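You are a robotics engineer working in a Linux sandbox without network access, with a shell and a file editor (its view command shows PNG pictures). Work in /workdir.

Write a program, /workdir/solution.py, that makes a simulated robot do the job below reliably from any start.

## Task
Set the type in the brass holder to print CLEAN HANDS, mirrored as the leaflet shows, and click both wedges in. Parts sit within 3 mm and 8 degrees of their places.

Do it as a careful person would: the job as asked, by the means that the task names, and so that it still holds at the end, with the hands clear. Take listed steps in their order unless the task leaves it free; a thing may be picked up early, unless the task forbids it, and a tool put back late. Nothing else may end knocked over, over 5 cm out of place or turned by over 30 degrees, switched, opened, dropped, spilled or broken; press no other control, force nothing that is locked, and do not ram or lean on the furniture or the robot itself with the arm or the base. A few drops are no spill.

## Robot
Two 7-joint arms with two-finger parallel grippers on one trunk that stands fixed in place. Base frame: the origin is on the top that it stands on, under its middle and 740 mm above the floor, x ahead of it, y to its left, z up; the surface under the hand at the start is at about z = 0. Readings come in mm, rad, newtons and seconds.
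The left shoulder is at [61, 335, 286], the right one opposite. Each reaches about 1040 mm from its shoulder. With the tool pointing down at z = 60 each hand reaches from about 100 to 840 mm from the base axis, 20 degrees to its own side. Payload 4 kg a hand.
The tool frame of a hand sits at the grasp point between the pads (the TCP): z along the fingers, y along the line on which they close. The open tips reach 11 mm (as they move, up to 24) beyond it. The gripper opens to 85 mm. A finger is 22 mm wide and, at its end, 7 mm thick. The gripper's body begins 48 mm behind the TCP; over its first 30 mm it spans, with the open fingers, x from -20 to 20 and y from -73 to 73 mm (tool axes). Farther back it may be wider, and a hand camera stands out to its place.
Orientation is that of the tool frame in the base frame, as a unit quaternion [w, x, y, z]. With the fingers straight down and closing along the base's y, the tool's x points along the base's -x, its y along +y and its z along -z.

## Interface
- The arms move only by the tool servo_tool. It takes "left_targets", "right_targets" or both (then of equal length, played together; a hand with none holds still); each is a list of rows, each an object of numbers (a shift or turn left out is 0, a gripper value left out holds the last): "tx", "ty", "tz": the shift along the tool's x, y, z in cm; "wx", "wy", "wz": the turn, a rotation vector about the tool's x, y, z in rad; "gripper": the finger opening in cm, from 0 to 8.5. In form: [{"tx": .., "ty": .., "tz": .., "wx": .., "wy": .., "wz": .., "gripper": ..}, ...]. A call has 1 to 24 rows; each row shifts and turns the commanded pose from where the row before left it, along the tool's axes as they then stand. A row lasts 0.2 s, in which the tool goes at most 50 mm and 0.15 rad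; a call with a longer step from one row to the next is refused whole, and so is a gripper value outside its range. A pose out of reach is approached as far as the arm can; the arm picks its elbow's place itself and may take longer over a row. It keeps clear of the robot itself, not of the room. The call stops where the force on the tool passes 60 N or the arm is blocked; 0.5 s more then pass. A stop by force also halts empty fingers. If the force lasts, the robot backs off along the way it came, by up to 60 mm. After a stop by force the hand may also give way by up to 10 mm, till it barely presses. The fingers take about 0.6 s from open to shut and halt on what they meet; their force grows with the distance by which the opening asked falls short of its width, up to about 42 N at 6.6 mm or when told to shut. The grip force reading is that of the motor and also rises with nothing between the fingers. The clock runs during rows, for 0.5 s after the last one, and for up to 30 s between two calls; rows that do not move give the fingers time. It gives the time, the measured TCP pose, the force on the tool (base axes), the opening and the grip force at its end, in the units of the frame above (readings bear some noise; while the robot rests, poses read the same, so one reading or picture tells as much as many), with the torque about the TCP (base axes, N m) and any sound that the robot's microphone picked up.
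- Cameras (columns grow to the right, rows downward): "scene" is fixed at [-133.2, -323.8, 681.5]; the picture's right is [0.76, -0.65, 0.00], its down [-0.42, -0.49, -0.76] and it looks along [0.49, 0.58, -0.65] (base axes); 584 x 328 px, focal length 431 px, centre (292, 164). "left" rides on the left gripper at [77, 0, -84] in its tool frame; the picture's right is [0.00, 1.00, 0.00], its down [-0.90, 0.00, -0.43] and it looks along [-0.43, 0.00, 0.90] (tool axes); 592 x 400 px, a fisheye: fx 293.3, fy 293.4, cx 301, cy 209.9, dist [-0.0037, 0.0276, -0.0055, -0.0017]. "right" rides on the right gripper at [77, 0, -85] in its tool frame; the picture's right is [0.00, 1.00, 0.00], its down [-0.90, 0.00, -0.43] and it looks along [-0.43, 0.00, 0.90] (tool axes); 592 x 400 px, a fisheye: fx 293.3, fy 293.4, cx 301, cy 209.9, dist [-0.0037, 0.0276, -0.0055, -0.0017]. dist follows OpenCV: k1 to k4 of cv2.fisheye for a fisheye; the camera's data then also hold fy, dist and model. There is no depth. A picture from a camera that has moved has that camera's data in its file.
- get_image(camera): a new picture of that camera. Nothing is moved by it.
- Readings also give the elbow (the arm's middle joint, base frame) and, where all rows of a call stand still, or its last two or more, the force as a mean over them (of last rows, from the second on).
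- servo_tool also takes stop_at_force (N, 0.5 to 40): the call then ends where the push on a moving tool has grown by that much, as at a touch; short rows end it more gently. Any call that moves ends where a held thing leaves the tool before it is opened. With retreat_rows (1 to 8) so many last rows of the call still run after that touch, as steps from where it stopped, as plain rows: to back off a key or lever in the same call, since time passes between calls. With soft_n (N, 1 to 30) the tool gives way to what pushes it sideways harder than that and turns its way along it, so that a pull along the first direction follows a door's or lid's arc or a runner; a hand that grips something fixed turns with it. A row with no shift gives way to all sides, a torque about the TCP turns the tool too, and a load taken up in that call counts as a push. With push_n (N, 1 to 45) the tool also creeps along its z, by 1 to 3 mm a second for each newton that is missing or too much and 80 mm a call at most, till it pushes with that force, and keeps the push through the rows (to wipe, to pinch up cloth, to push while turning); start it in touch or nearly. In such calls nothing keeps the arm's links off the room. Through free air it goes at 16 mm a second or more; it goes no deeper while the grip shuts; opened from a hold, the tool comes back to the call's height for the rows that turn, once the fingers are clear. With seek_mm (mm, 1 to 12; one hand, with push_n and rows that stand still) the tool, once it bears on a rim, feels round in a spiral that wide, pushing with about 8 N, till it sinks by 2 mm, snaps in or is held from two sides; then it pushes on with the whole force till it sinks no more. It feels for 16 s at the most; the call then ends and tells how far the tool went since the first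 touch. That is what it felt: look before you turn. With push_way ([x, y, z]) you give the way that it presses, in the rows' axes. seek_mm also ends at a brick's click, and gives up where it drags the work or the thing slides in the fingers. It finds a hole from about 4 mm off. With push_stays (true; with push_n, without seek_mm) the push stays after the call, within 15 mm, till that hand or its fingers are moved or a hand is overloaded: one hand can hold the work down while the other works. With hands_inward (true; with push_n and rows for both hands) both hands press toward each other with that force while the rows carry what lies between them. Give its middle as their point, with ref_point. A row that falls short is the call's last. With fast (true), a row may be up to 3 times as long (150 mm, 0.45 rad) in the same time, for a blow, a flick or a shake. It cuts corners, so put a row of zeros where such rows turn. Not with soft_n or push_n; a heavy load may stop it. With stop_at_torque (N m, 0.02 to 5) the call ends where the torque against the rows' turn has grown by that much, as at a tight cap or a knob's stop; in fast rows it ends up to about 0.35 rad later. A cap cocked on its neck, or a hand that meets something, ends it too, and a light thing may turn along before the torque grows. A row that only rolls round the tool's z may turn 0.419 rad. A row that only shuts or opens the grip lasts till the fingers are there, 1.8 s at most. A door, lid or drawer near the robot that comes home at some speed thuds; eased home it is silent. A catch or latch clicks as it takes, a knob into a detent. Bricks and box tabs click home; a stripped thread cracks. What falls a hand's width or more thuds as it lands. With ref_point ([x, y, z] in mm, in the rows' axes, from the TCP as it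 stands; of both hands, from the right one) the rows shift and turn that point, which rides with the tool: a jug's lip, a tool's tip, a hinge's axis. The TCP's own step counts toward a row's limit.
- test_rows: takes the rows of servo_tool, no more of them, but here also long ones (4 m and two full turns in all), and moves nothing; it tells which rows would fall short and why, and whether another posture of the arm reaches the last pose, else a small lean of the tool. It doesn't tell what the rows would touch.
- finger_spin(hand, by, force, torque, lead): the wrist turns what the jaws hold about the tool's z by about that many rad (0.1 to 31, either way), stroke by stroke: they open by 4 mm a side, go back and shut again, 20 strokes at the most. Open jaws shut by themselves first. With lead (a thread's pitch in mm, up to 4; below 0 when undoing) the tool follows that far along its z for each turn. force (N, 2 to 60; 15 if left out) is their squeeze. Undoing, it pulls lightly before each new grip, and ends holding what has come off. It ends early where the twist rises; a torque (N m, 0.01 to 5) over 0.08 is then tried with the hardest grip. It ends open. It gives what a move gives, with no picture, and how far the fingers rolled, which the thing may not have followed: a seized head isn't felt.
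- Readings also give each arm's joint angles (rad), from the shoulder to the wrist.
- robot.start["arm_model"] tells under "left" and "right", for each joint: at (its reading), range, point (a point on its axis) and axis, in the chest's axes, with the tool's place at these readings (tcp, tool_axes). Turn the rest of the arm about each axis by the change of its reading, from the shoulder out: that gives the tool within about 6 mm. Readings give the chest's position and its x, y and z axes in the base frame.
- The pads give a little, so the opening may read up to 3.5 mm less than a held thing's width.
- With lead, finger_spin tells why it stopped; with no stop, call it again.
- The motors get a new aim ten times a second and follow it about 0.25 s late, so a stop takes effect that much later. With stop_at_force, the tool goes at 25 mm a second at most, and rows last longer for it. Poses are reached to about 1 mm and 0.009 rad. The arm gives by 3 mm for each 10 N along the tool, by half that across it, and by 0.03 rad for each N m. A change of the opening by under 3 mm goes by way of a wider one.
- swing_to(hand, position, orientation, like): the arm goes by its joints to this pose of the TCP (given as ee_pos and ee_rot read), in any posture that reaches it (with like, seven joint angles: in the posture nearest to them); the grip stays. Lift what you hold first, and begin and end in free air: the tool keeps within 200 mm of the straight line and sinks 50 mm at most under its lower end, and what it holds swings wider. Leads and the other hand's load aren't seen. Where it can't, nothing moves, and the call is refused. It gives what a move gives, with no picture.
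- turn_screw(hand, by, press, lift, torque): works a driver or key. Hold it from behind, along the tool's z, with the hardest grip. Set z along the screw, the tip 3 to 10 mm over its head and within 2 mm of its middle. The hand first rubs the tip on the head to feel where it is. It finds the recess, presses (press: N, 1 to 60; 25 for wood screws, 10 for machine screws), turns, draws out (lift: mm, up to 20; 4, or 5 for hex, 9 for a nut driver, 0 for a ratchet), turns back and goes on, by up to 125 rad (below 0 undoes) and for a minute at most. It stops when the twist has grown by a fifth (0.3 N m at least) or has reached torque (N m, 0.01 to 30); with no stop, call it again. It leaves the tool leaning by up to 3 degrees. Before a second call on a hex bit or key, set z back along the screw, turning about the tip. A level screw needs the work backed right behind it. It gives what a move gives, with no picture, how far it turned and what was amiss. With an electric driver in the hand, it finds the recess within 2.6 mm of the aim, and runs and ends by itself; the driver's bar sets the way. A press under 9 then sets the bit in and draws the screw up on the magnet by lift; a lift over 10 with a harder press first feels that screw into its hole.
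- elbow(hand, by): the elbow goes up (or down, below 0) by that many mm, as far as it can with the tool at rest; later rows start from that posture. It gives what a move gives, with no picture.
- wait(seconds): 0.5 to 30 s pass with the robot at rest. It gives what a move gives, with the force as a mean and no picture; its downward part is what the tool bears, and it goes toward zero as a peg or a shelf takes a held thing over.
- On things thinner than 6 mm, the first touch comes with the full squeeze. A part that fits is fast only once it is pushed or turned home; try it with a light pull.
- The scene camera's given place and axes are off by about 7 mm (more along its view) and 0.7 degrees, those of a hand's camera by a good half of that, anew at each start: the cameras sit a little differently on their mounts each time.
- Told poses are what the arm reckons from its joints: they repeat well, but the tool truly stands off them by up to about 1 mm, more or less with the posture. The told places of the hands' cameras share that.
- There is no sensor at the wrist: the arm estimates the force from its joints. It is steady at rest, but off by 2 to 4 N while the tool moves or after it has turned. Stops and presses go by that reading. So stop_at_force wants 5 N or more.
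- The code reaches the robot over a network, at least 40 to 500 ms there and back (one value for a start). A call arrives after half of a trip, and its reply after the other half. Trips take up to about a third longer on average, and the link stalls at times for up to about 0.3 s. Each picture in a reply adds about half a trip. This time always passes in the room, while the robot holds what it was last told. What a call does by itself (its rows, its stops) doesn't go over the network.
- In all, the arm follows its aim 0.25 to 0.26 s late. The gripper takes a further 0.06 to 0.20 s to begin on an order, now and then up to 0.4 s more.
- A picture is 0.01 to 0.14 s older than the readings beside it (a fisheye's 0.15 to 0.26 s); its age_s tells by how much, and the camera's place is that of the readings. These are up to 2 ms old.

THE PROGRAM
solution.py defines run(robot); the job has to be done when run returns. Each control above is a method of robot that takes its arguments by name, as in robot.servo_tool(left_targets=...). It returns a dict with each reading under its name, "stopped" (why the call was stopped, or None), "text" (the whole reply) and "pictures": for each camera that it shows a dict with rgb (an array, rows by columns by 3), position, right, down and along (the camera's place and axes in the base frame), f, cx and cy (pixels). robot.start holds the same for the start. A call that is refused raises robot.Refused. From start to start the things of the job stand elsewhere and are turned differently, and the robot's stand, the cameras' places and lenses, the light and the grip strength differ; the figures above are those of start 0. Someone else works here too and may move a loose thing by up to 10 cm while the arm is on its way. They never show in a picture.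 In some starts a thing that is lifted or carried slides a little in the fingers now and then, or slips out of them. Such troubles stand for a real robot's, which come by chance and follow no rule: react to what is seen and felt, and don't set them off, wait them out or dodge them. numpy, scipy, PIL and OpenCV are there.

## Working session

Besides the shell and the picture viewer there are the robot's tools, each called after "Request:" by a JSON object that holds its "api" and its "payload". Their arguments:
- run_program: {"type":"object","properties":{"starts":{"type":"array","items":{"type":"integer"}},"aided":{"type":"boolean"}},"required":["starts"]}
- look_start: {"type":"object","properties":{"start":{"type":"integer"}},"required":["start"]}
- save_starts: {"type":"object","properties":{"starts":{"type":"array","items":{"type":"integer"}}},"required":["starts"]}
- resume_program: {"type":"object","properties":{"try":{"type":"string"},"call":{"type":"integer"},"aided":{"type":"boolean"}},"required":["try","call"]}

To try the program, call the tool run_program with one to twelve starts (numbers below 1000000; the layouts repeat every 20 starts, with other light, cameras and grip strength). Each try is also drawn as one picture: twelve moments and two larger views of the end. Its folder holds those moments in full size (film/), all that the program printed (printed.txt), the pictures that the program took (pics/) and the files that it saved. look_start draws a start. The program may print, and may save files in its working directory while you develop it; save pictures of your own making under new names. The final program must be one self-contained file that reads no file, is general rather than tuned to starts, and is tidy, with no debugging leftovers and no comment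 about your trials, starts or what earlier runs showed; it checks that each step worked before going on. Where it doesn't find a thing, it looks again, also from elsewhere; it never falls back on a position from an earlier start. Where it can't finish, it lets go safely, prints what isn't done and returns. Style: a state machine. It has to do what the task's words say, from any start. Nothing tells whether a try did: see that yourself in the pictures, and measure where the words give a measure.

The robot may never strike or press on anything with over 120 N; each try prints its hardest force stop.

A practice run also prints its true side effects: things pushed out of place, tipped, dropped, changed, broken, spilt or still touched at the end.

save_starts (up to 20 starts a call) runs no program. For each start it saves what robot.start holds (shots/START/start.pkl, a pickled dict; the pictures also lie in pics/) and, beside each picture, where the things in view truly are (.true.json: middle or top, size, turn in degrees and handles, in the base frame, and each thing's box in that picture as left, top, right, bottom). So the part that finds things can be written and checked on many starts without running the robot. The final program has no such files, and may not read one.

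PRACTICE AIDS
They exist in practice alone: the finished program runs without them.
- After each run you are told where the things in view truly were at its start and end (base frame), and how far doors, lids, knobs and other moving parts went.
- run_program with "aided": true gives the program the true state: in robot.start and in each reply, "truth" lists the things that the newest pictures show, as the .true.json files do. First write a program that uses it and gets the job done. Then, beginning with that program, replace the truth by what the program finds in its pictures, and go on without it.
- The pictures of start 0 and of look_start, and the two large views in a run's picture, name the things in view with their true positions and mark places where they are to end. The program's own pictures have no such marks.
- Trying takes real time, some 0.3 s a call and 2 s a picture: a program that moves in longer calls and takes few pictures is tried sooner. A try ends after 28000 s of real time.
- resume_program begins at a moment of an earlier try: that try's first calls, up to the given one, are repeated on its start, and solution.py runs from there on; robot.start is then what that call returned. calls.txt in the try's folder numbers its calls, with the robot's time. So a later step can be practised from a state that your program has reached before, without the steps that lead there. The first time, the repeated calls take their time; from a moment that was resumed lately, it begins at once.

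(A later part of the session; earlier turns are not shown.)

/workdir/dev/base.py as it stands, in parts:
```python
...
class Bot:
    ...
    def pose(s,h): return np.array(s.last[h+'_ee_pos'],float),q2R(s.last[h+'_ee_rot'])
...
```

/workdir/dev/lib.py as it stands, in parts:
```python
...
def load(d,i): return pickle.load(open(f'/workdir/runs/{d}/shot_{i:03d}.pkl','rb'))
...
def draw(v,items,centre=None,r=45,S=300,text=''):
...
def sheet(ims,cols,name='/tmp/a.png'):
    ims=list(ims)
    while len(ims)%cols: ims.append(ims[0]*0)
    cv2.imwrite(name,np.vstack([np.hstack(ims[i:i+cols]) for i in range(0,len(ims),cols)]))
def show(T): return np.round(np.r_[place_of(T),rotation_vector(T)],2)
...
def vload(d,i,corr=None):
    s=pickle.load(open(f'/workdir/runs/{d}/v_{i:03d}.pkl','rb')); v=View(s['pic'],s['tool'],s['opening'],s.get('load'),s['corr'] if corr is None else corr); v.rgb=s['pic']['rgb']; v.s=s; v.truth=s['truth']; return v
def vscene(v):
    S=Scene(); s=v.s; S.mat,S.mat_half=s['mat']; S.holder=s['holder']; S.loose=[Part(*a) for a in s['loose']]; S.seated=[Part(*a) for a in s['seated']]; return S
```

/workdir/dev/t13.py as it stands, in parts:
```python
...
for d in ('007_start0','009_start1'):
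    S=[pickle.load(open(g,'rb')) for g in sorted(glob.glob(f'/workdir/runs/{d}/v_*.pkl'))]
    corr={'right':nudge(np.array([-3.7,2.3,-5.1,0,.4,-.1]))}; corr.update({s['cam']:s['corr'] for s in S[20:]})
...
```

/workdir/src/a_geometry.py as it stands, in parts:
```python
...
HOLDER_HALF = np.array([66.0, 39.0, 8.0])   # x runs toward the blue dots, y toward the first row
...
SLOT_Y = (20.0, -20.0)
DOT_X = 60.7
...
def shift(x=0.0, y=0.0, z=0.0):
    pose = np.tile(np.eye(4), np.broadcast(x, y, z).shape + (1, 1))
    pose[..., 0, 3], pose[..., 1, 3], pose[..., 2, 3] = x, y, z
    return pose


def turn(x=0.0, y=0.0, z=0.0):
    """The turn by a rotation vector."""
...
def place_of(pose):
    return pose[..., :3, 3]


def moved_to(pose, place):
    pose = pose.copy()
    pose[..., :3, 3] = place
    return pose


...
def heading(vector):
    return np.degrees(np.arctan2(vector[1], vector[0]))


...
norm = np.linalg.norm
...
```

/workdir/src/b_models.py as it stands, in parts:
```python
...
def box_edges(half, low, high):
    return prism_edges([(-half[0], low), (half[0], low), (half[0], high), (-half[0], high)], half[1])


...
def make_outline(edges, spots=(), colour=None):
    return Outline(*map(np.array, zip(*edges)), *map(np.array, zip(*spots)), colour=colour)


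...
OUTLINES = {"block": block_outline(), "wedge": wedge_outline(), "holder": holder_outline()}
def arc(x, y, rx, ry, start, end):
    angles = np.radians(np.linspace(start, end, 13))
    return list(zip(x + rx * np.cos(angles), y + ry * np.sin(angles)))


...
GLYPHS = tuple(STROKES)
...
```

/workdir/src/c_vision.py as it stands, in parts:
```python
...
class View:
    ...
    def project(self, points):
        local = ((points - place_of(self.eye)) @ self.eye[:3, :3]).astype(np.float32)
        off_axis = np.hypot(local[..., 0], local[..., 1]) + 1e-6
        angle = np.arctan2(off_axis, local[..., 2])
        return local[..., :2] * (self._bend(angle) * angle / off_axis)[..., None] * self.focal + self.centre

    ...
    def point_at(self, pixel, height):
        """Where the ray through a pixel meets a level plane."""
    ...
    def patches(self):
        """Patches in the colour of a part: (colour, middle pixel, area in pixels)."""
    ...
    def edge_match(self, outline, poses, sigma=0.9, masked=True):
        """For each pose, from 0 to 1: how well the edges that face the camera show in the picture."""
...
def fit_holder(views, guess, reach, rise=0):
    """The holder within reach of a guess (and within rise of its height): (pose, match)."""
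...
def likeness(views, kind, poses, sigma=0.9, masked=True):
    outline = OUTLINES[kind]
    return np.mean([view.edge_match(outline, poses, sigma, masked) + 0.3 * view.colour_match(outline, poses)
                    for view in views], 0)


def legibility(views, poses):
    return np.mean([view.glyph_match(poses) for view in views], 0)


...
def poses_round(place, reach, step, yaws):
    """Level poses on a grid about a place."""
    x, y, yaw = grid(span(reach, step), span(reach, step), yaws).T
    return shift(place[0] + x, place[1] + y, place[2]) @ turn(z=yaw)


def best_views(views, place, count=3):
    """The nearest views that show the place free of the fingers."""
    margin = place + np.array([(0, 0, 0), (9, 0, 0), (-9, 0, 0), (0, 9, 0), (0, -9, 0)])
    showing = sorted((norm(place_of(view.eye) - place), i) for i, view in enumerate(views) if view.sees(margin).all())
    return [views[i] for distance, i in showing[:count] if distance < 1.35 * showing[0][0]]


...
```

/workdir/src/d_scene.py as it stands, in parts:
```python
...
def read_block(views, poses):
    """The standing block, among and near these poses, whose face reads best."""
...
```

Request:
{"api": "run_program", "payload": {"starts": [1,0], "aided": true}}

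```text
start 1: the program ran to its end; ended at 650 s after 524 calls; force stops 0; side effects: none; picture: runs/010_start1/film.png
truly, at the start (base frame, mm): heart type block middle [473.0, 35.0, 18.0], turned 10.0 degrees; letter n type block middle [225.0, -3.0, 18.0], turned -171.0 degrees; letter a type block middle [437.0, 218.0, 18.0], turned 74.0 degrees; letter e type block middle [258.0, 159.0, 18.0], turned -70.0 degrees; letter l type block middle [414.0, 265.0, 18.0], turned 170.0 degrees; letter c type block middle [211.0, 250.0, 18.0], turned 27.0 degrees; letter s type block middle [365.0, 42.0, 18.0], turned 178.0 degrees; letter d type block middle [498.0, 88.0, 18.0], turned -57.0 degrees; letter n type block middle [294.0, 166.0, 18.0], turned 151.0 degrees; letter a type block middle [423.0, -63.0, 18.0], turned -48.0 degrees; letter h type block middle [431.0, -205.0, 18.0], turned 130.0 degrees; heart type block middle [251.0, 234.0, 18.0], turned 175.0 degrees; locking wedge middle [477.0, 134.0, 16.0], turned 58.0 degrees; locking wedge middle [217.0, 182.0, 16.0], turned 84.0 degrees; letter y type block middle [398.0, -96.0, 18.0], turned -87.0 degrees; letter t type block middle [341.0, 164.0, 18.0], turned -90.0 degrees
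truly, at the end (base frame, mm): heart type block middle [284.0, 1.0, 24.0], turned -90.0 degrees; letter n type block middle [284.0, 49.0, 24.0], turned -90.0 degrees; letter a type block middle [324.0, 49.0, 24.0], turned -90.0 degrees; letter e type block middle [324.0, 33.0, 24.0], turned -90.0 degrees; letter l type block middle [324.0, 17.0, 24.0], turned -90.0 degrees; letter c type block middle [324.0, 1.0, 24.0], turned -90.0 degrees; letter s type block middle [284.0, 81.0, 24.0], turned -90.0 degrees; letter d type block middle [284.0, 65.0, 24.0], turned -90.0 degrees; letter n type block middle [324.0, 65.0, 24.0], turned 90.0 degrees; letter a type block middle [284.0, 33.0, 24.0], turned -90.0 degrees; letter h type block middle [284.0, 17.0, 24.0], turned 90.0 degrees; heart type block middle [324.0, 81.0, 24.0], turned -90.0 degrees; locking wedge middle [324.0, -14.0, 22.0], turned 91.0 degrees; locking wedge middle [284.0, -14.0, 22.0], turned 90.0 degrees; letter t type block middle [341.0, 164.0, 18.0], turned -90.0 degrees; letter y type block middle [398.0, -96.0, 18.0], turned -87.0 degrees
0
STATE choose call 496 t 620 14 ('wedge', [217.0, 182.0, 16.0])
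STATE inspect call 496 t 620 14 ('wedge', [217.0, 182.0, 16.0])
    mv r 621.7 [304.2  25.   95. ] e [ 1.  -0.2 -0.7] [-0.2  0.   0. ] F [ 1. -1.  0.] w 30.8
    pic 77 right inspect
    mv r 625.0 [312.2  32.6  94.8] e [-0.4  1.   0.7] [ 0.  -0.1 -0.2] F [2. 0. 2.] w 30.8 j [ 63  33  12 105  -9  43 112] [ 42. -76.] el [ 170 -125  636]
    mv r 626.8 [314.2  35.   95. ] e [-0.5 -0.1 -0.1] [ 0.1 -0.2  0. ] F [3. 0. 2.] w 30.8 j [ 59  33   6 104  -5  42 129] [ 42. -55.] el [ 183 -133  637]
    pic 78 right inspect
    mv r 628.9 [334.4  18.2  75. ] e [ 0.3 -0.2  0.4] [ 0.1  0.3 -0.1] F [1. 1. 2.] w 30.8
    pic 79 right inspect
    mv r 632.3 [326.7  10.5  75. ] e [-0.6  0.3  0.1] [-0.   0.1  0. ] F [2. 1. 0.] w 30.8 j [ 69  36  25 108 -23  41  80] [  38. -121.] el [156 -99 624]
    mv r 634.0 [324.4   8.2  75. ] e [ 0.7 -0.7  0.2] [-0.2  0.3  0.2] F [ 1.  0. -0.] w 30.8 j [ 72  37  30 109 -27  42  63] [  38. -141.] el [144 -90 621]
    pic 80 right inspect
    shows False wedge True wedge 0.73 [  2.3   2.8   0.    0.    0.  178.3]
    shows False wedge True wedge 0.75 [  2.4   2.8   0.    0.    0.  176. ]
    shows False wedge False None 0.0 [ 0.  0.  0.  0.  0. -0.]
    mv r 636.4 [324.5 -22.9  75. ] e [-0.5 -0.5 -0.2] [ 0.  -0.3  0. ] F [1. 1. 1.] w 30.8
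    pic 81 right inspect
    mv r 639.8 [316.7 -15.3  75. ] e [-0.3 -0.  -0.3] [-0.1  0.  -0.2] F [-1.  1. -0.] w 30.8 j [ 84  40  50 114 -43  46  11] [  35. -210.] el [ 96 -58 605]
    mv r 641.5 [314.5 -12.9  75. ] e [0.2 0.1 0. ] [-0.1 -0.1  0.1] F [ 0.  1. -2.] w 30.8 j [ 87  42  54 114 -46  49  -7] [  35. -231.] el [ 83 -46 595]
    pic 82 right inspect
    shows False wedge False None 0.0 [ 0.  0.  0.  0.  0. -0.]
    shows False wedge True wedge 0.72 [   3.     0.1    0.    -0.    -0.  -140.4]
    shows False wedge True wedge 0.73 [   3.1    0.     0.    -0.    -0.  -138.8]
    shows False wedge False None 0.0 [ 0.  0.  0.  0.  0. -0.]
    cpu 3.1
STATE choose call 520 t 642 14 ('wedge', [217.0, 182.0, 16.0])
STATE finish call 520 t 642 14 ('wedge', [217.0, 182.0, 16.0])
    mv r 647.3 [ 364.9 -310.6  217.3] e [ 0.4  0.4 -1.6] [ 0.3 -0.2  0.1] F [ 0.  0. -0.] w 30.8 j [ 53   8  56 120  -9  56  79] [  55. -113.] el [ 106 -283  702]
    mv r 649.9 [ 380. -400.  260.] e [-0.7  0.   0.5] [-0.2 -0.  -0.1] F [ 0.  2. -0.] w 30.8 j [ 32   7  50 111  -5  65 110] [ 65. -78.] el [ 110 -308  703]
The type is set and both wedges have clicked in.

start 0: the program ran to its end; ended at 671 s after 522 calls; force stops 0; side effects: none; picture: runs/010_start0/film.png
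truly, at the start (base frame, mm): heart type block middle [499.0, -5.0, 18.0], turned -143.0 degrees; letter n type block middle [232.0, 100.0, 18.0], turned 33.0 degrees; letter a type block middle [392.0, 265.0, 18.0], turned -63.0 degrees; letter e type block middle [411.0, 376.0, 18.0], turned -57.0 degrees; letter l type block middle [368.0, 157.0, 18.0], turned -53.0 degrees; letter c type block middle [228.0, 399.0, 18.0], turned -32.0 degrees; letter s type block middle [234.0, 189.0, 18.0], turned -53.0 degrees; letter d type block middle [170.0, 182.0, 12.0], turned -170.0 degrees; letter n type block middle [419.0, -85.0, 18.0], turned 162.0 degrees; letter a type block middle [416.0, 57.0, 18.0], turned -128.0 degrees; letter h type block middle [173.0, 50.0, 12.0], turned -86.0 degrees; heart type block middle [170.0, 6.0, 9.0], turned 101.0 degrees; locking wedge middle [459.0, 197.0, 16.0], turned -132.0 degrees; locking wedge middle [255.0, -83.0, 16.0], turned 134.0 degrees; letter y type block middle [398.0, 4.0, 18.0], turned -87.0 degrees; letter t type block middle [341.0, 264.0, 18.0], turned -90.0 degrees
truly, at the end (base frame, mm): heart type block middle [324.0, 181.0, 24.0], turned -90.0 degrees; letter n type block middle [284.0, 149.0, 24.0], turned 90.0 degrees; letter a type block middle [284.0, 133.0, 24.0], turned -90.0 degrees; letter e type block middle [324.0, 133.0, 24.0], turned -90.0 degrees; letter l type block middle [324.0, 117.0, 24.0], turned -90.0 degrees; letter c type block middle [324.0, 101.0, 24.0], turned -90.0 degrees; letter s type block middle [284.0, 181.0, 24.0], turned -90.0 degrees; letter d type block middle [284.0, 165.0, 24.0], turned -90.0 degrees; letter n type block middle [324.0, 165.0, 24.0], turned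 90.0 degrees; letter a type block middle [324.0, 149.0, 24.0], turned -90.0 degrees; letter h type block middle [284.0, 117.0, 24.0], turned -90.0 degrees; heart type block middle [284.0, 101.0, 24.0], turned -90.0 degrees; locking wedge middle [324.0, 86.0, 22.0], turned -90.0 degrees; locking wedge middle [284.0, 86.0, 22.0], turned 90.0 degrees; letter t type block middle [341.0, 264.0, 18.0], turned -90.0 degrees; green work mat middle [359.0, 134.0, 3.0], turned -90.0 degrees
ic 80 right bring
    held d [-0.21 -0.88  0.57] [-0.   0.9 -0.2] match 0.85 holder [302.4 135.   21.9   0.    0.  -89.8]
      truth wedge [284.0, 87.0, 60.0] 90.0 2 est-true [-0.9  0.2 -0.4]
STATE insert call 496 t 639 13 ('wedge', [254.0, -83.0, 16.0])
    mv r 641.2 [283.5  81.2  78.2] e [-0.4 -0.9 -1.2] [-0.1 -0.  -0.3] F [-1. -1.  1.] w 17.8
    mv r 642.8 [283.5  81.2  62.2] e [-0.2  0.3 -0.3] [-0.1 -0.2  0.2] F [ 0.  0. -1.] w 17.8
    mv r 645.2 [283.5  81.2  51.2] e [ 0.5  0.  -0.1] [-0.1 -0.2  0.2] F [-1. -1.  0.] w 17.8
STATE lock call 499 t 645 13 ('wedge', [254.0, -83.0, 16.0])
    !! right 646.8 heard: snap
    mv r 646.8 [283.5  81.2  47.2] e [ 0.6 -0.8  1.6] [0.1 0.1 0.2] F [-2. -4.  4.] w 17.8
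    mv r 649.9 [283.8  80.8  71.1] e [-0.1  0.1 -0.5] [ 0.  -0.3  0.1] F [ 0. -2. -1.] w 25.9
STATE choose call 502 t 650 14 ('wedge', [254.0, -83.0, 16.0])
STATE inspect call 502 t 650 14 ('wedge', [254.0, -83.0, 16.0])
    mv r 651.5 [302.4 125.   95. ] e [-0.4  0.8 -0.9] [ 0.   0.2 -0.3] F [-1. -1.  1.] w 30.8
    pic 81 right inspect
    mv r 655.1 [310.  132.9  94.8] e [ 0.8 -0.6  0.7] [0.2 0.2 0.2] F [-1.  2. -1.] w 30.8 j [ 37  50 -45  86  39  60  69] [ 52. -82.] el [ 322 -144  558]
    mv r 656.9 [312.4 135.   95. ] e [ 0.4 -0.1 -0.4] [ 0.  -0.2  0. ] F [-1.  3. -1.] w 30.8 j [ 35  52 -49  85  43  62  86] [ 52. -62.] el [ 334 -145  546]
    pic 82 right inspect
    mv r 659.2 [332.9 118.   75. ] e [-1.2  0.6  0.6] [-0.3  0.1 -0. ] F [-1.  3. -0.] w 30.8
    pic 83 right inspect
    mv r 662.8 [325.1 110.4  75.1] e [-0.2 -0.5  0. ] [-0.1  0.2 -0.4] F [-0. -0. -1.] w 30.8 j [ 40  47 -32  89  30  52  28] [  48. -128.] el [ 300 -139  574]
    mv r 664.6 [322.9 108.   75. ] e [0.5 0.7 0.4] [0.2 0.  0.4] F [-1. -2. -1.] w 30.8 j [ 43  45 -27  90  25  50  11] [  47. -148.] el [ 283 -133  583]
    pic 84 right inspect
    shows False wedge True wedge 0.78 [ 2.2  2.9  0.   0.   0.  -4.7]
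    shows False wedge True wedge 0.78 [   2.9   -0.1    0.    -0.    -0.  -138.8]
STATE choose call 518 t 665 14 ('wedge', [254.0, -83.0, 16.0])
STATE finish call 518 t 665 14 ('wedge', [254.0, -83.0, 16.0])
    mv r 669.4 [ 366.9 -282.6  217.4] e [-1.7 -0.8 -0.1] [ 0.  -0.1 -0. ] F [-1. -0.  1.] w 30.8 j [-24   9 -37 117   7  56  79] [ 56. -94.] el [ 116 -362  702]
    mv r 671.2 [ 380. -400.  260.] e [0.5 0.7 0.7] [ 0.  -0.2 -0. ] F [-0.  1. -1.] w 30.8 j [-38   8 -28 109   4  65  98] [ 65. -78.] el [  97 -367  703]
The type is set and both wedges have clicked in.
```

```bash
cd /workdir; cat > dev/sum.sh <<'EOF'
#!/bin/sh
for r in "$@"; do echo "== $r"; grep -E "Setback|!!|ELBOW|TEST|shows False|STATE (examine|search|recover|relocate|put_aside|set_down|finish)|Not done|type is set|Error|Traceback|loose" /workdir/runs/$r/printed.txt | grep -v "heard: snap$" | cut -c1-${W:-220}; grep -c "heard: snap" /workdir/runs/$r/printed.txt; done
EOF
chmod +x dev/sum.sh; W=900 dev/sum.sh 010_start1 010_start0; grep -h "shows True\|held d" runs/010_start*/printed.txt | cut -c1-120
```

```text
== 010_start1
    loose [('S', [365, 42, 18], 0.76), ('Y', [398, -96, 18], 0.92), ('A', [438, 219, 18], 0.89), ('E', [259, 158, 18], 0.85), ('N', [295, 166, 18], 0.86), (None, [225, -2, 15], 0.61), ('L', [416, 265, 18], 0.84), ('T', [342, 164, 18], 0.89), ('wedge', [218, 181, 16], 0.84), ('wedge', [479, 134, 16], 0.87), ('C', [212, 249, 18], 0.86), ('heart', [474, 35, 18], 0.88), ('H', [431, -204, 18], 0.88), ('A', [423, -63, 18], 0.91), ('D', [500, 88, 18], 0.75), ('heart', [252, 233, 18], 0.92)] hints []
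    !! left 213.9 left hand out of reach, approached as far as the arm can: row 1
    ELBOW left [239. 424. 655.] [183. 342. 688.] [-0.2  0.3 -0.5]
STATE examine call 298 t 378 8 ('D', [500.0, 88.0, 18.0])
STATE set_down call 321 t 407 8 ('D', [499.0, 88.0, 18.0])
STATE examine call 348 t 441 9 (None, [225.0, -2.0, 15.0])
STATE examine call 382 t 481 10 ('A', [423.0, -63.0, 18.0])
    shows False wedge True wedge 0.73 [  2.3   2.8   0.    0.    0.  178.3]
    shows False wedge True wedge 0.75 [  2.4   2.8   0.    0.    0.  176. ]
    shows False wedge False None 0.0 [ 0.  0.  0.  0.  0. -0.]
    shows False wedge False None 0.0 [ 0.  0.  0.  0.  0. -0.]
    shows False wedge True wedge 0.72 [   3.     0.1    0.    -0.    -0.  -140.4]
    shows False wedge True wedge 0.73 [   3.1    0.     0.    -0.    -0.  -138.8]
    shows False wedge False None 0.0 [ 0.  0.  0.  0.  0. -0.]
STATE finish call 520 t 642 14 ('wedge', [217.0, 182.0, 16.0])
The type is set and both wedges have clicked in.
2
== 010_start0
    loose [('A', [415, 58, 18], 0.83), ('N', [418, -84, 18], 0.88), ('Y', [398, 5, 18], 0.81), ('E', [411, 378, 18], 0.75), ('S', [234, 189, 18], 0.78), ('wedge', [254, -83, 16], 0.82), ('wedge', [459, 199, 16], 0.86), ('L', [368, 158, 18], 0.8), ('H', [172, 50, 12], 0.82), ('D', [170, 182, 12], 0.79), ('A', [392, 266, 18], 0.82), (None, [227, 96, 15], 0.62), ('heart', [500, -4, 18], 0.82), ('C', [227, 399, 18], 0.84), ('T', [342, 265, 18], 0.79)] hints [(0.46, [169.0, 5.0, 9.0]), (0.46, [169.0, 5.0, 9.0])]
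    !! left 128.1 left hand out of reach, approached as far as the arm can: row 1
    ELBOW left [308. 413. 615.] [230. 304. 670.] [-0.3  0.1  0.4]
STATE examine call 186 t 242 5 ('C', [227.0, 399.0, 18.0])
STATE set_down call 209 t 273 5 ('C', [227.0, 399.0, 18.0])
STATE examine call 302 t 395 9 (None, [227.0, 96.0, 15.0])
STATE examine call 374 t 482 12 (None, [169.0, 6.0, 9.0])
STATE set_down call 393 t 508 12 (None, [168.0, 6.0, 9.0])
STATE examine call 399 t 517 12 (None, [238.0, 16.0, 15.0])
STATE set_down call 422 t 550 12 (None, [238.0, 16.0, 15.0])
STATE examine call 430 t 563 12 (None, [238.0, 16.0, 18.0])
    shows False wedge True wedge 0.78 [ 2.2  2.9  0.   0.   0.  -5.6]
    shows False wedge True wedge 0.78 [ 2.2  2.9  0.   0.   0.  -4.7]
    shows False wedge True wedge 0.78 [   2.9   -0.1    0.    -0.    -0.  -138.8]
STATE finish call 518 t 665 14 ('wedge', [254.0, -83.0, 16.0])
The type is set and both wedges have clicked in.
2
    held d [0.17 0.01 0.46] [-0.1  1.6 -0. ] match 1.22 holder [304.2 134.9  22.    0.    0.  -89.6]
    shows True heart True heart 0.97 [ 0.2 -0.2  0.   0.   0.  -0.1]
    held d [-1.41 -0.24  1.26] [ 0.2  1.7 -0.1] match 1.07 holder [303.  134.4  22.1   0.    0.  -89.7]
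    shows True N True N 0.88 [  1.4   0.2   0.    0.    0.  178.8]
    held d [-0.84 -0.57  0.72] [ 0.1  1.4 -0.3] match 1.09 holder [302.9 133.8  21.8   0.    0.  -89.5]
    shows True A True A 0.91 [ 1.6 -0.1  0.   0.   0.  -0.7]
    held d [0.1  0.59 0.39] [-0.   0.  -0.2] match 1.16 holder [304.5 135.4  22.    0.    0.  -89.5]
    shows True E True E 0.94 [ 1.5  0.2  0.   0.   0.  -0.2]
    held d [-0.02  0.53  0.44] [ 0.   1.  -0.3] match 1.23 holder [304.2 135.4  22.2   0.    0.  -89.5]
    shows True L True L 0.96 [ 1.1  0.3  0.   0.   0.  -1.2]
    held d [0.56 0.71 0.33] [0.  0.6 0.3] match 1.16 holder [302.7 138.2  21.8   0.    0.  -89.9]
    shows True C True C 0.96 [0.7 0.1 0.  0.  0.  0.8]
    held d [-0.21 -0.47  0.74] [-0.1  0.3  0.2] match 0.81 holder [302.7 134.7  22.    0.    0.  -89.8]
    held d [-0.6  -0.41  0.38] [-0.   0.4 -0.1] match 1.16 holder [303.1 134.3  21.5   0.    0.  -89.8]
    shows True S True S 0.91 [ 1.1 -0.3  0.   0.   0.   0.8]
    held d [-0.26 -0.38  1.28] [-0.  -0.1  0.2] match 1.17 holder [302.9 134.7  22.    0.    0.  -89.7]
    shows True D True D 0.95 [0.5 0.1 0.  0.  0.  0.5]
    held d [-0.96 -0.61  1.22] [ 0.   1.4 -0.4] match 1.14 holder [302.8 134.   21.7   0.    0.  -89.9]
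    shows True N True N 0.91 [ 1.3  0.2  0.   0.   0.  -0.3]
    held d [-1.06 -0.29  0.32] [-0.   0.3 -0.3] match 1.07 holder [302.8 134.9  21.8   0.    0.  -89.7]
    shows True A True A 0.92 [1.4 0.1 0.  0.  0.  0.3]
    held d [-0.22 -0.67  1.09] [ 0.1  0.5 -0.4] match 1.11 holder [302.5 135.2  21.5   0.    0.  -89.8]
    shows True H True H 0.95 [  1.3  -0.2   0.    0.    0.  179.4]
    held d [-0.95 -0.37  0.44] [ 0.   0.1 -0.2] match 1.16 holder [302.9 134.9  22.6   0.    0.  -89.7]
    shows True heart True heart 0.96 [ 1.6 -0.3  0.   0.   0.  -0.8]
    held d [-0.21 -0.88  0.57] [-0.   0.9 -0.2] match 0.85 holder [302.4 135.   21.9   0.    0.  -89.8]
    held d [-0.28 -0.56  0.95] [ 0.   1.5 -0.4] match 1.13 holder [304.4  35.   21.6  -0.   -0.  -90. ]
    shows True heart True heart 0.97 [0.3 0.  0.  0.  0.  1.9]
    held d [-1.2  -0.44  0.04] [ 0.1  1.1 -0.3] match 1.11 holder [304.4  34.9  22.1   0.    0.  -90. ]
    shows True N True N 0.96 [0.7 0.4 0.  0.  0.  0.2]
    held d [-0.77  0.22  0.16] [ 0.2  0.5 -0.2] match 1.14 holder [304.1  33.2  22.3   0.    0.  -89.6]
    shows True A True A 0.96 [ 0.4 -0.2  0.   0.   0.  -0.2]
    held d [0.72 0.43 0.43] [ 0.  -0.5 -0.1] match 1.13 holder [304.5  34.9  21.9   0.    0.  -90. ]
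    shows True E True E 0.94 [1.1 0.1 0.  0.  0.  0.1]
    held d [-0.84  0.76  0.92] [ 0.   1.1 -0.1] match 1.24 holder [305.   34.   21.9   0.    0.  -89.7]
    shows True L True L 0.95 [ 1.1  0.2  0.   0.   0.  -0.9]
    held d [0.97 0.56 0.73] [ 0.3 -1.6 -0.5] match 1.12 holder [304.5  34.6  22.   -0.   -0.  -90.1]
    shows True C True C 0.95 [ 1.2 -0.1  0.   0.   0.  -0.1]
    held d [-0.3   0.48  0.15] [-0.   2.8  0.3] match 0.83 holder [304.6  34.7  22.   -0.   -0.  -90.2]
    held d [-0.61  0.49  0.3 ] [ 0.3 -1.2 -0.1] match 1.13 holder [304.5  33.6  21.6   0.    0.  -89.9]
    shows True S True S 0.92 [ 0.8 -0.2  0.   0.   0.  -0. ]
    held d [-0.28 -0.51 -0.06] [ 0.1  0.4 -0.4] match 1.2 holder [304.4  33.8  21.9   0.    0.  -89.5]
    shows True D True D 0.96 [ 0.8 -0.1  0.   0.   0.  -0.7]
    held d [-0.15  0.34  0.61] [ 0.2  1.  -0.3] match 1.2 holder [304.   33.7  22.1   0.    0.  -89.7]
    shows True N True N 0.96 [ 0.5 -0.2  0.   0.   0.  -0.4]
    held d [-0.83 -0.14  0.52] [ 0.1  0.8 -0.4] match 1.18 holder [304.3  33.9  22.6   0.    0.  -89.6]
    shows True A True A 0.95 [0.6 0.1 0.  0.  0.  0.2]
    held d [-0.9  -0.22  0.85] [ 0.2  1.7 -0.6] match 1.16 holder [304.2  33.6  22.5   0.    0.  -89.8]
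    shows True H True H 0.93 [ 0.9  0.4  0.   0.   0.  -0.5]
    held d [-0.13  0.02  0.79] [ 0.1  1.8 -0.1] match 1.18 holder [303.9  33.6  22.1   0.    0.  -89.5]
    shows True heart True heart 0.98 [ 0.6 -0.   0.   0.   0.  -0. ]
    held d [0.19 0.24 0.63] [-0.   1.2  0.5] match 0.82 holder [304.2  35.   21.7  -0.   -0.  -90.1]
```

View /workdir/runs/010_start0/film.png

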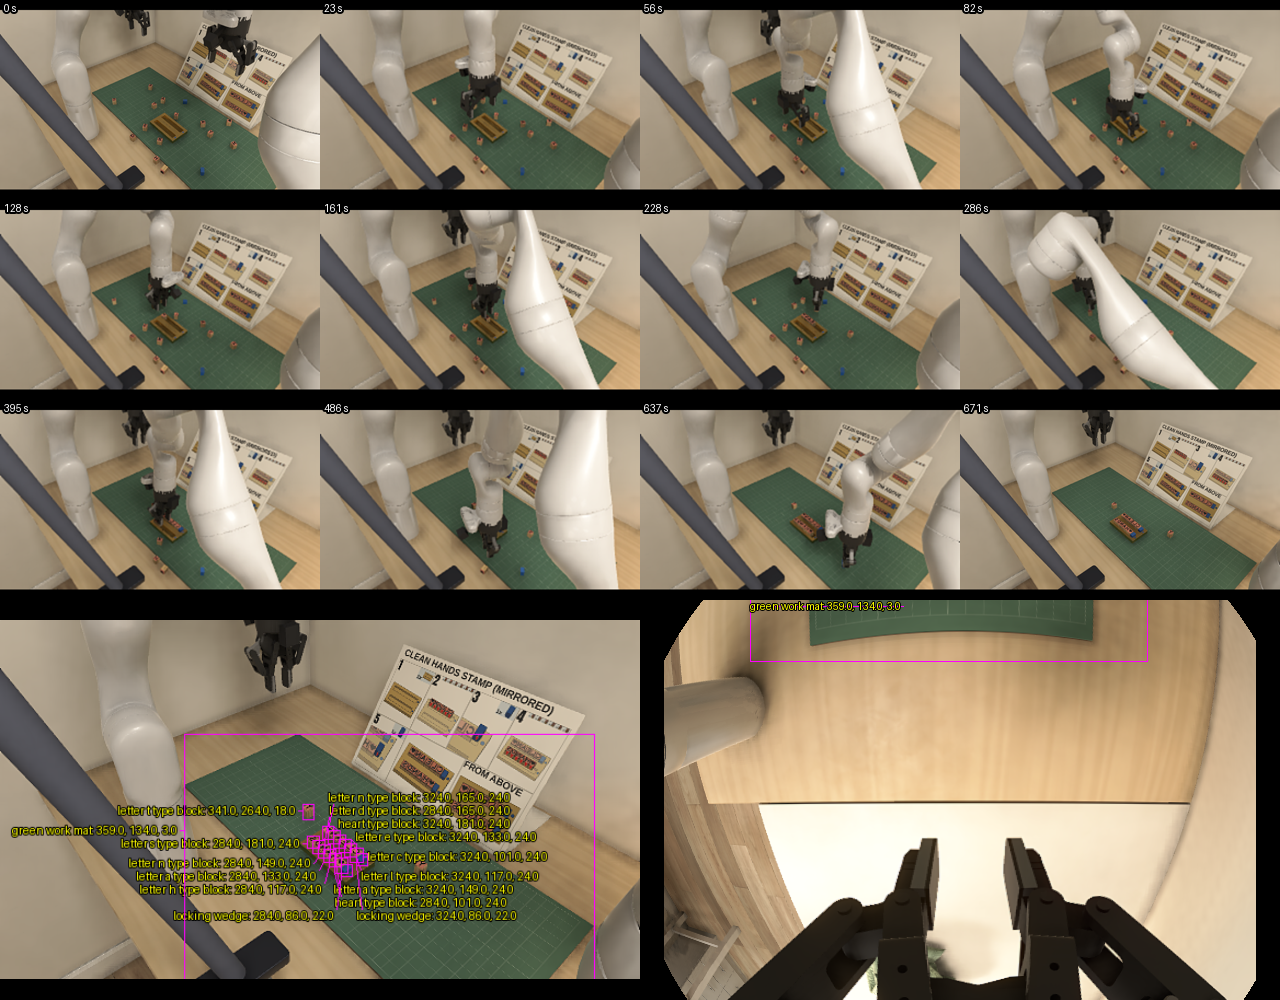

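```bash
cd /workdir/dev; grep -B1 "138.2" ../runs/010_start0/printed.txt | cut -c1-100; cat > t14.py <<'EOF'
from lib import *
ims=[]
for d,p in (('010_start0',(232,100,18)),('010_start1',(225,-3,18))):
    S=[pickle.load(open(g,'rb')) for g in sorted(glob.glob(f'/workdir/runs/{d}/v_*.pkl'))]
    corr={s['cam']:s['corr'] for s in S[20:]}
    V=[vload(d,i,corr[S[i]['cam']]) for i in range(12)]
    sc=vscene(vload(d,20)); p=np.array(p,float); B=best_views(V,p)
    t=min((t for v in V for t in v.truth),key=lambda t:norm(p-t['centre'])); T=shift(*t['centre'])@turn(z=t['yaw'])
    for v in B:
        ps=poses_round(p,3,.5,[t['yaw']]); L=legibility([v],ps)[:,GLYPHS.index('N')]
        print(d,V.index(v),v.s['cam'],round(norm(p-place_of(v.eye))),L.max().round(2),(place_of(ps[L.argmax()])-p),[(c,int(a),(v.point_at(m,28.5)-p).round()) for c,m,a in v.patches() if norm(m-v.project(p))<20 and c=='pink'])
        ims.append(draw(v,[],p,r=30,S=240,text=str(V.index(v))))
    f=read_block(B,poses_round(p,4.5,1.5,np.arange(0,360,10))); print(f.name,f.match,show(f.pose),likeness(B,'block',f.pose[None]))
sheet(ims,6)
EOF
python3 t14.py
```

```text
    pic 39 right bring
    held d [0.56 0.71 0.33] [0.  0.6 0.3] match 1.16 holder [302.7 138.2  21.8   0.    0.  -89.9]
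010_start0 5 left 258 0.93 [0.5 1.  0. ] [('pink', 322, array([ 2.,  1., 10.]))]
010_start0 6 right 311 0.93 [-1.5 -0.5  0. ] [('pink', 217, array([ 1., -2., 11.]))]
010_start0 4 left 311 0.93 [-0.5 -0.5  0. ] [('pink', 173, array([ 3., -0., 10.]))]
N 0.6509027481079102 [231.35  99.74  18.     0.     0.    31.  ] [0.75021933]
010_start1 7 right 243 0.91 [-0.5  0.   0. ] [('pink', 407, array([ 1., -1., 10.]))]
010_start1 5 left 296 0.87 [1.5 0.  0. ] [('pink', 201, array([ 3.,  0., 10.]))]
010_start1 6 right 307 0.9 [-0.5  0.   0. ] [('pink', 190, array([ 3., -1., 11.]))]
N 0.6593376994132996 [ 225.     -3.48   18.     -0.     -0.   -173.17] [0.72758233]
```

View /tmp/a.png

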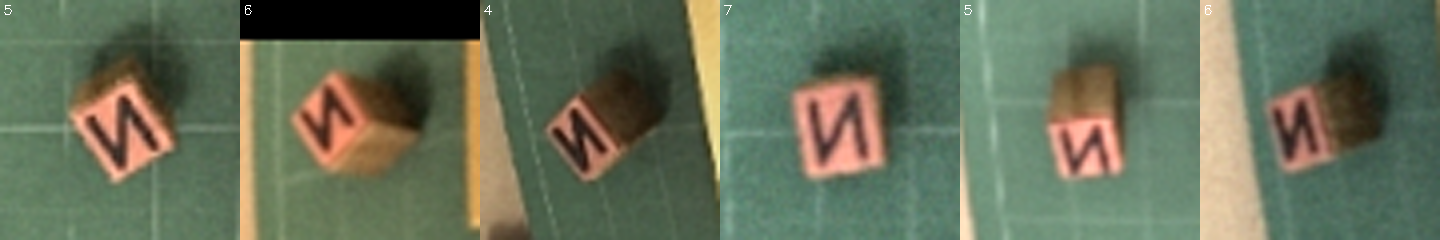

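```bash
cd /workdir/dev; cat > t15.py <<'EOF'
from lib import *
ims=[]
for d,i in (('010_start0',39),('010_start0',40),('010_start0',84),('010_start0',81)):
    v=vload(d,i); H=v.s['holder']; P,m=fit_holder([v],H,6); print(show(P),m)
    xs=np.arange(-6,6,.5); print(v.edge_match(OUTLINES['holder'],moved_to(P,(P[0,3],135,22))@shift(xs)).round(2))
    ims.append(draw(v,[('holder',P)],S=700))
sheet(ims,2)
EOF
python3 t15.py
```

```text
[302.68 138.24  21.78   0.     0.   -89.87] 0.5792953182315094
[0.47 0.46 0.44 0.5  0.55 0.57 0.58 0.55 0.52 0.53 0.57 0.59 0.57 0.6  0.61 0.58 0.53 0.46 0.42 0.42 0.43 0.43 0.43 0.41]
[302.72 134.47  22.17   0.     0.   -89.76] 0.6705896804097606
[0.43 0.42 0.43 0.46 0.49 0.53 0.56 0.56 0.6  0.64 0.67 0.66 0.65 0.67 0.66 0.62 0.57 0.53 0.5  0.47 0.46 0.45 0.44 0.44]
[302.85 134.68  22.1    0.     0.   -89.82] 0.766573585605827
[0.59 0.61 0.63 0.64 0.64 0.65 0.65 0.65 0.64 0.62 0.67 0.73 0.76 0.77 0.75 0.71 0.65 0.59 0.59 0.58 0.57 0.57 0.57 0.57]
[302.77 134.89  22.53   0.     0.   -89.81] 0.7590590201222935
[0.55 0.57 0.59 0.61 0.62 0.63 0.62 0.62 0.6  0.61 0.69 0.74 0.76 0.75 0.73 0.68 0.6  0.56 0.56 0.55 0.54 0.52 0.52 0.51]
```

View /tmp/a.png

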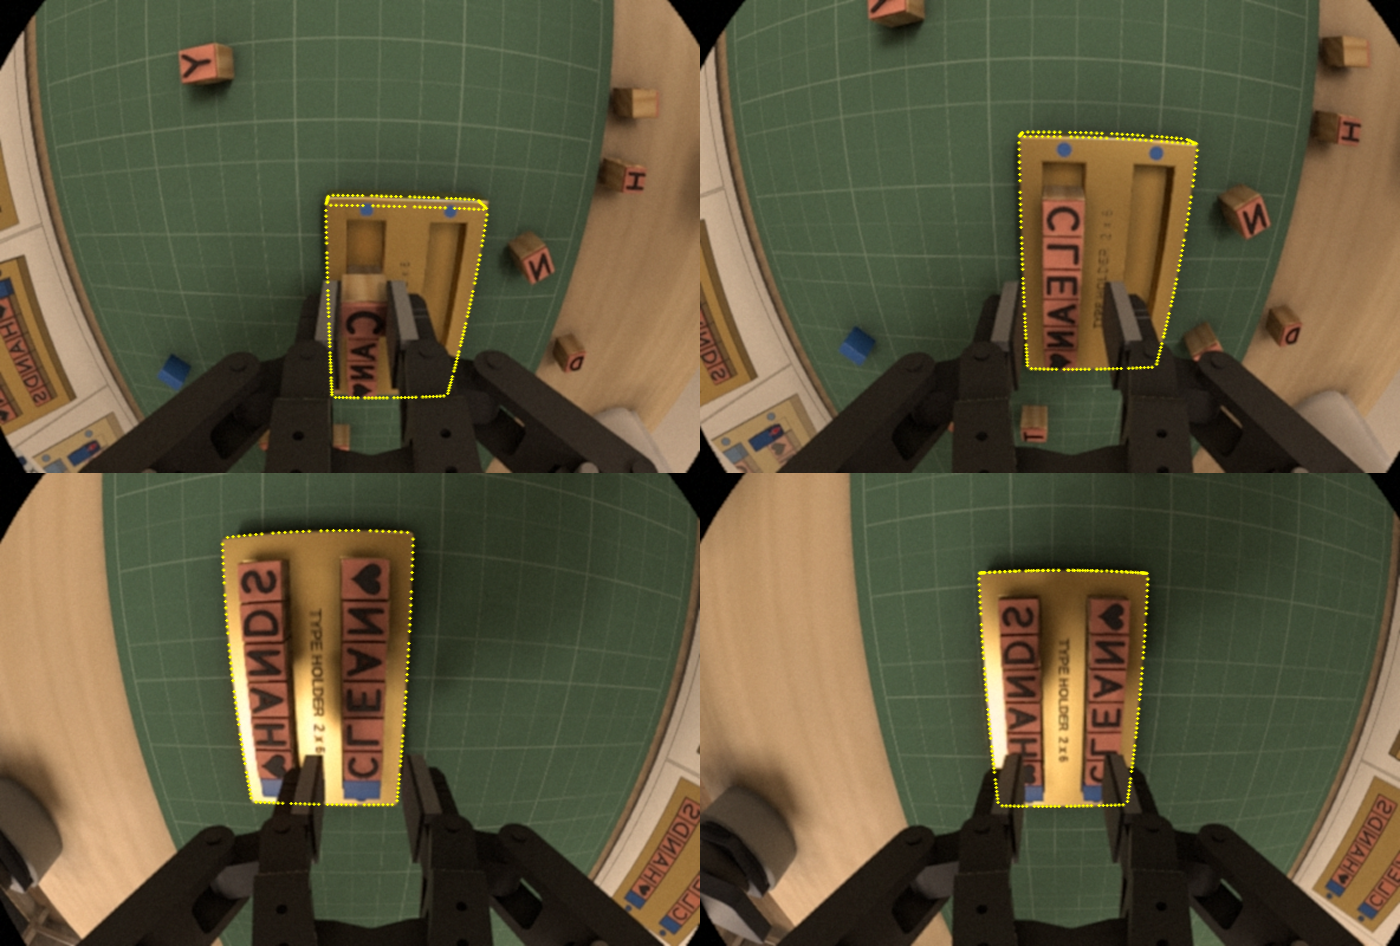

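```bash
cd /workdir/dev; cat > t16.py <<'EOF'
from lib import *
import lib
def flat(line,closed=False):
    up=np.array([[0,0,1.]]*2); out=[]
    for a,b in zip(line[:-1],line[1:]):
        a,b=np.r_[a,0],np.r_[b,0]; n=int(np.ceil(norm(b-a)/25))
        for i in range(n): out.append((a+((i+np.linspace(.12,.88,7))/n)[:,None]*(b-a),up))
    return out
box=box_edges(HOLDER_HALF,-16,0.)
def ends(g=0): return [e for y in SLOT_Y for s in (-1,1) for e in flat([(s*(55.1+g),y-9.6),(s*(55.1+g),y+9.6)])]
def sides(g=0): return [e for y in SLOT_Y for s in (-1,1) for e in flat([(-55.1,y+s*(9.6+g)),(55.1,y+s*(9.6+g))])]
def dots(r): return [e for y in SLOT_Y for e in flat(arc(DOT_X,y,r,r,0,360)[::2])]
models={'box':box,'ends':box+ends(),'ends.5':box+ends(.5),'ends+dots':box+ends()+dots(2.9),'ends+2dots':box+ends()+dots(2.9)*2,'all':box+ends()+dots(2.9)+sides()}
V=[]
for d in ('010_start0','010_start1'):
    for f in sorted(glob.glob(f'/workdir/runs/{d}/v_*.pkl')):
        if pickle.load(open(f,'rb'))['tag'] in('bring','verify'): v=vload(d,int(f[-7:-4])); v.d=d; V.append(v)
for k,m in models.items():
    OUTLINES['holder']=make_outline(m); R=[]
    for v in V:
        P,q=fit_holder([v],v.s['holder'],6); R.append([*P[:3,3],heading(P[:3,0]),q])
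    R=np.array(R); print(k,'match',R[:,4].min().round(2),R[:,4].mean().round(2))
    for d in ('010_start0','010_start1'):
        for c in ('left','right'):
            r=R[[v.d==d and v.s['cam']==c for v in V]]; print('    ',len(r),r.mean(0)[:4].round(2),r.std(0)[:4].round(2),np.abs(r-np.median(r,0)).max(0)[:4].round(2))
EOF
python3 t16.py
```

```text
box match 0.58 0.72
     6 [304.21 135.2   21.99 -89.55] [0.14 0.19 0.18 0.05] [0.24 0.4  0.33 0.08]
     20 [302.73 134.92  22.02 -89.75] [0.19 0.88 0.32 0.11] [0.41 3.35 0.66 0.31]
     14 [304.23  33.7   22.17 -89.62] [0.31 0.26 0.3  0.07] [0.8  0.58 0.57 0.14]
     12 [304.39  34.66  21.8  -90.09] [0.12 0.38 0.17 0.09] [0.26 1.06 0.41 0.15]
ends match 0.59 0.7
     6 [304.22 134.88  21.96 -89.48] [0.16 0.21 0.28 0.09] [0.32 0.36 0.44 0.17]
     20 [302.71 134.74  21.87 -89.72] [0.21 0.48 0.5  0.14] [0.39 1.15 1.4  0.3 ]
     14 [304.23  33.69  22.35 -89.61] [0.33 0.36 0.42 0.07] [0.87 1.02 1.03 0.17]
     12 [304.4   34.67  21.78 -90.1 ] [0.13 0.46 0.34 0.12] [0.31 1.11 0.65 0.27]
ends.5 match 0.6 0.7
     6 [304.25 135.1   22.09 -89.49] [0.18 0.23 0.29 0.17] [0.31 0.49 0.51 0.35]
     20 [302.74 134.67  21.94 -89.75] [0.22 0.48 0.49 0.15] [0.41 0.88 1.33 0.41]
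     14 [304.24  33.8   22.19 -89.65] [0.29 0.29 0.44 0.09] [0.72 0.6  1.22 0.2 ]
     12 [304.39  34.69  21.69 -90.11] [0.13 0.54 0.33 0.09] [0.28 1.41 0.84 0.18]
ends+dots match 0.62 0.7
     6 [304.21 134.88  21.96 -89.48] [0.16 0.21 0.28 0.08] [0.33 0.35 0.44 0.16]
     20 [302.74 134.69  22.04 -89.72] [0.2  0.52 0.51 0.13] [0.37 1.09 1.65 0.3 ]
     14 [304.24  33.71  22.36 -89.6 ] [0.33 0.36 0.42 0.07] [0.87 0.99 0.99 0.15]
     12 [304.39  34.68  21.8  -90.11] [0.13 0.46 0.3  0.11] [0.3  1.05 0.48 0.26]
ends+2dots match 0.62 0.7
     6 [304.21 134.88  21.95 -89.48] [0.16 0.21 0.27 0.09] [0.32 0.36 0.45 0.18]
     20 [302.73 134.69  22.05 -89.72] [0.2  0.5  0.51 0.12] [0.38 1.02 1.61 0.28]
     14 [304.24  33.73  22.36 -89.59] [0.33 0.36 0.42 0.07] [0.86 0.99 1.   0.16]
     12 [304.39  34.69  21.79 -90.11] [0.12 0.46 0.29 0.11] [0.28 1.05 0.47 0.26]
all match 0.57 0.63
     6 [304.12 134.88  22.25 -89.6 ] [0.16 0.2  0.41 0.17] [0.27 0.28 0.59 0.38]
     20 [302.7  134.63  22.05 -89.81] [0.18 0.4  0.39 0.16] [0.42 0.76 0.92 0.38]
     14 [304.19  33.62  22.25 -89.68] [0.23 0.27 0.43 0.1 ] [0.45 0.55 0.9  0.22]
     12 [304.33  34.63  21.83 -90.08] [0.14 0.45 0.36 0.11] [0.31 0.98 0.89 0.15]
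```

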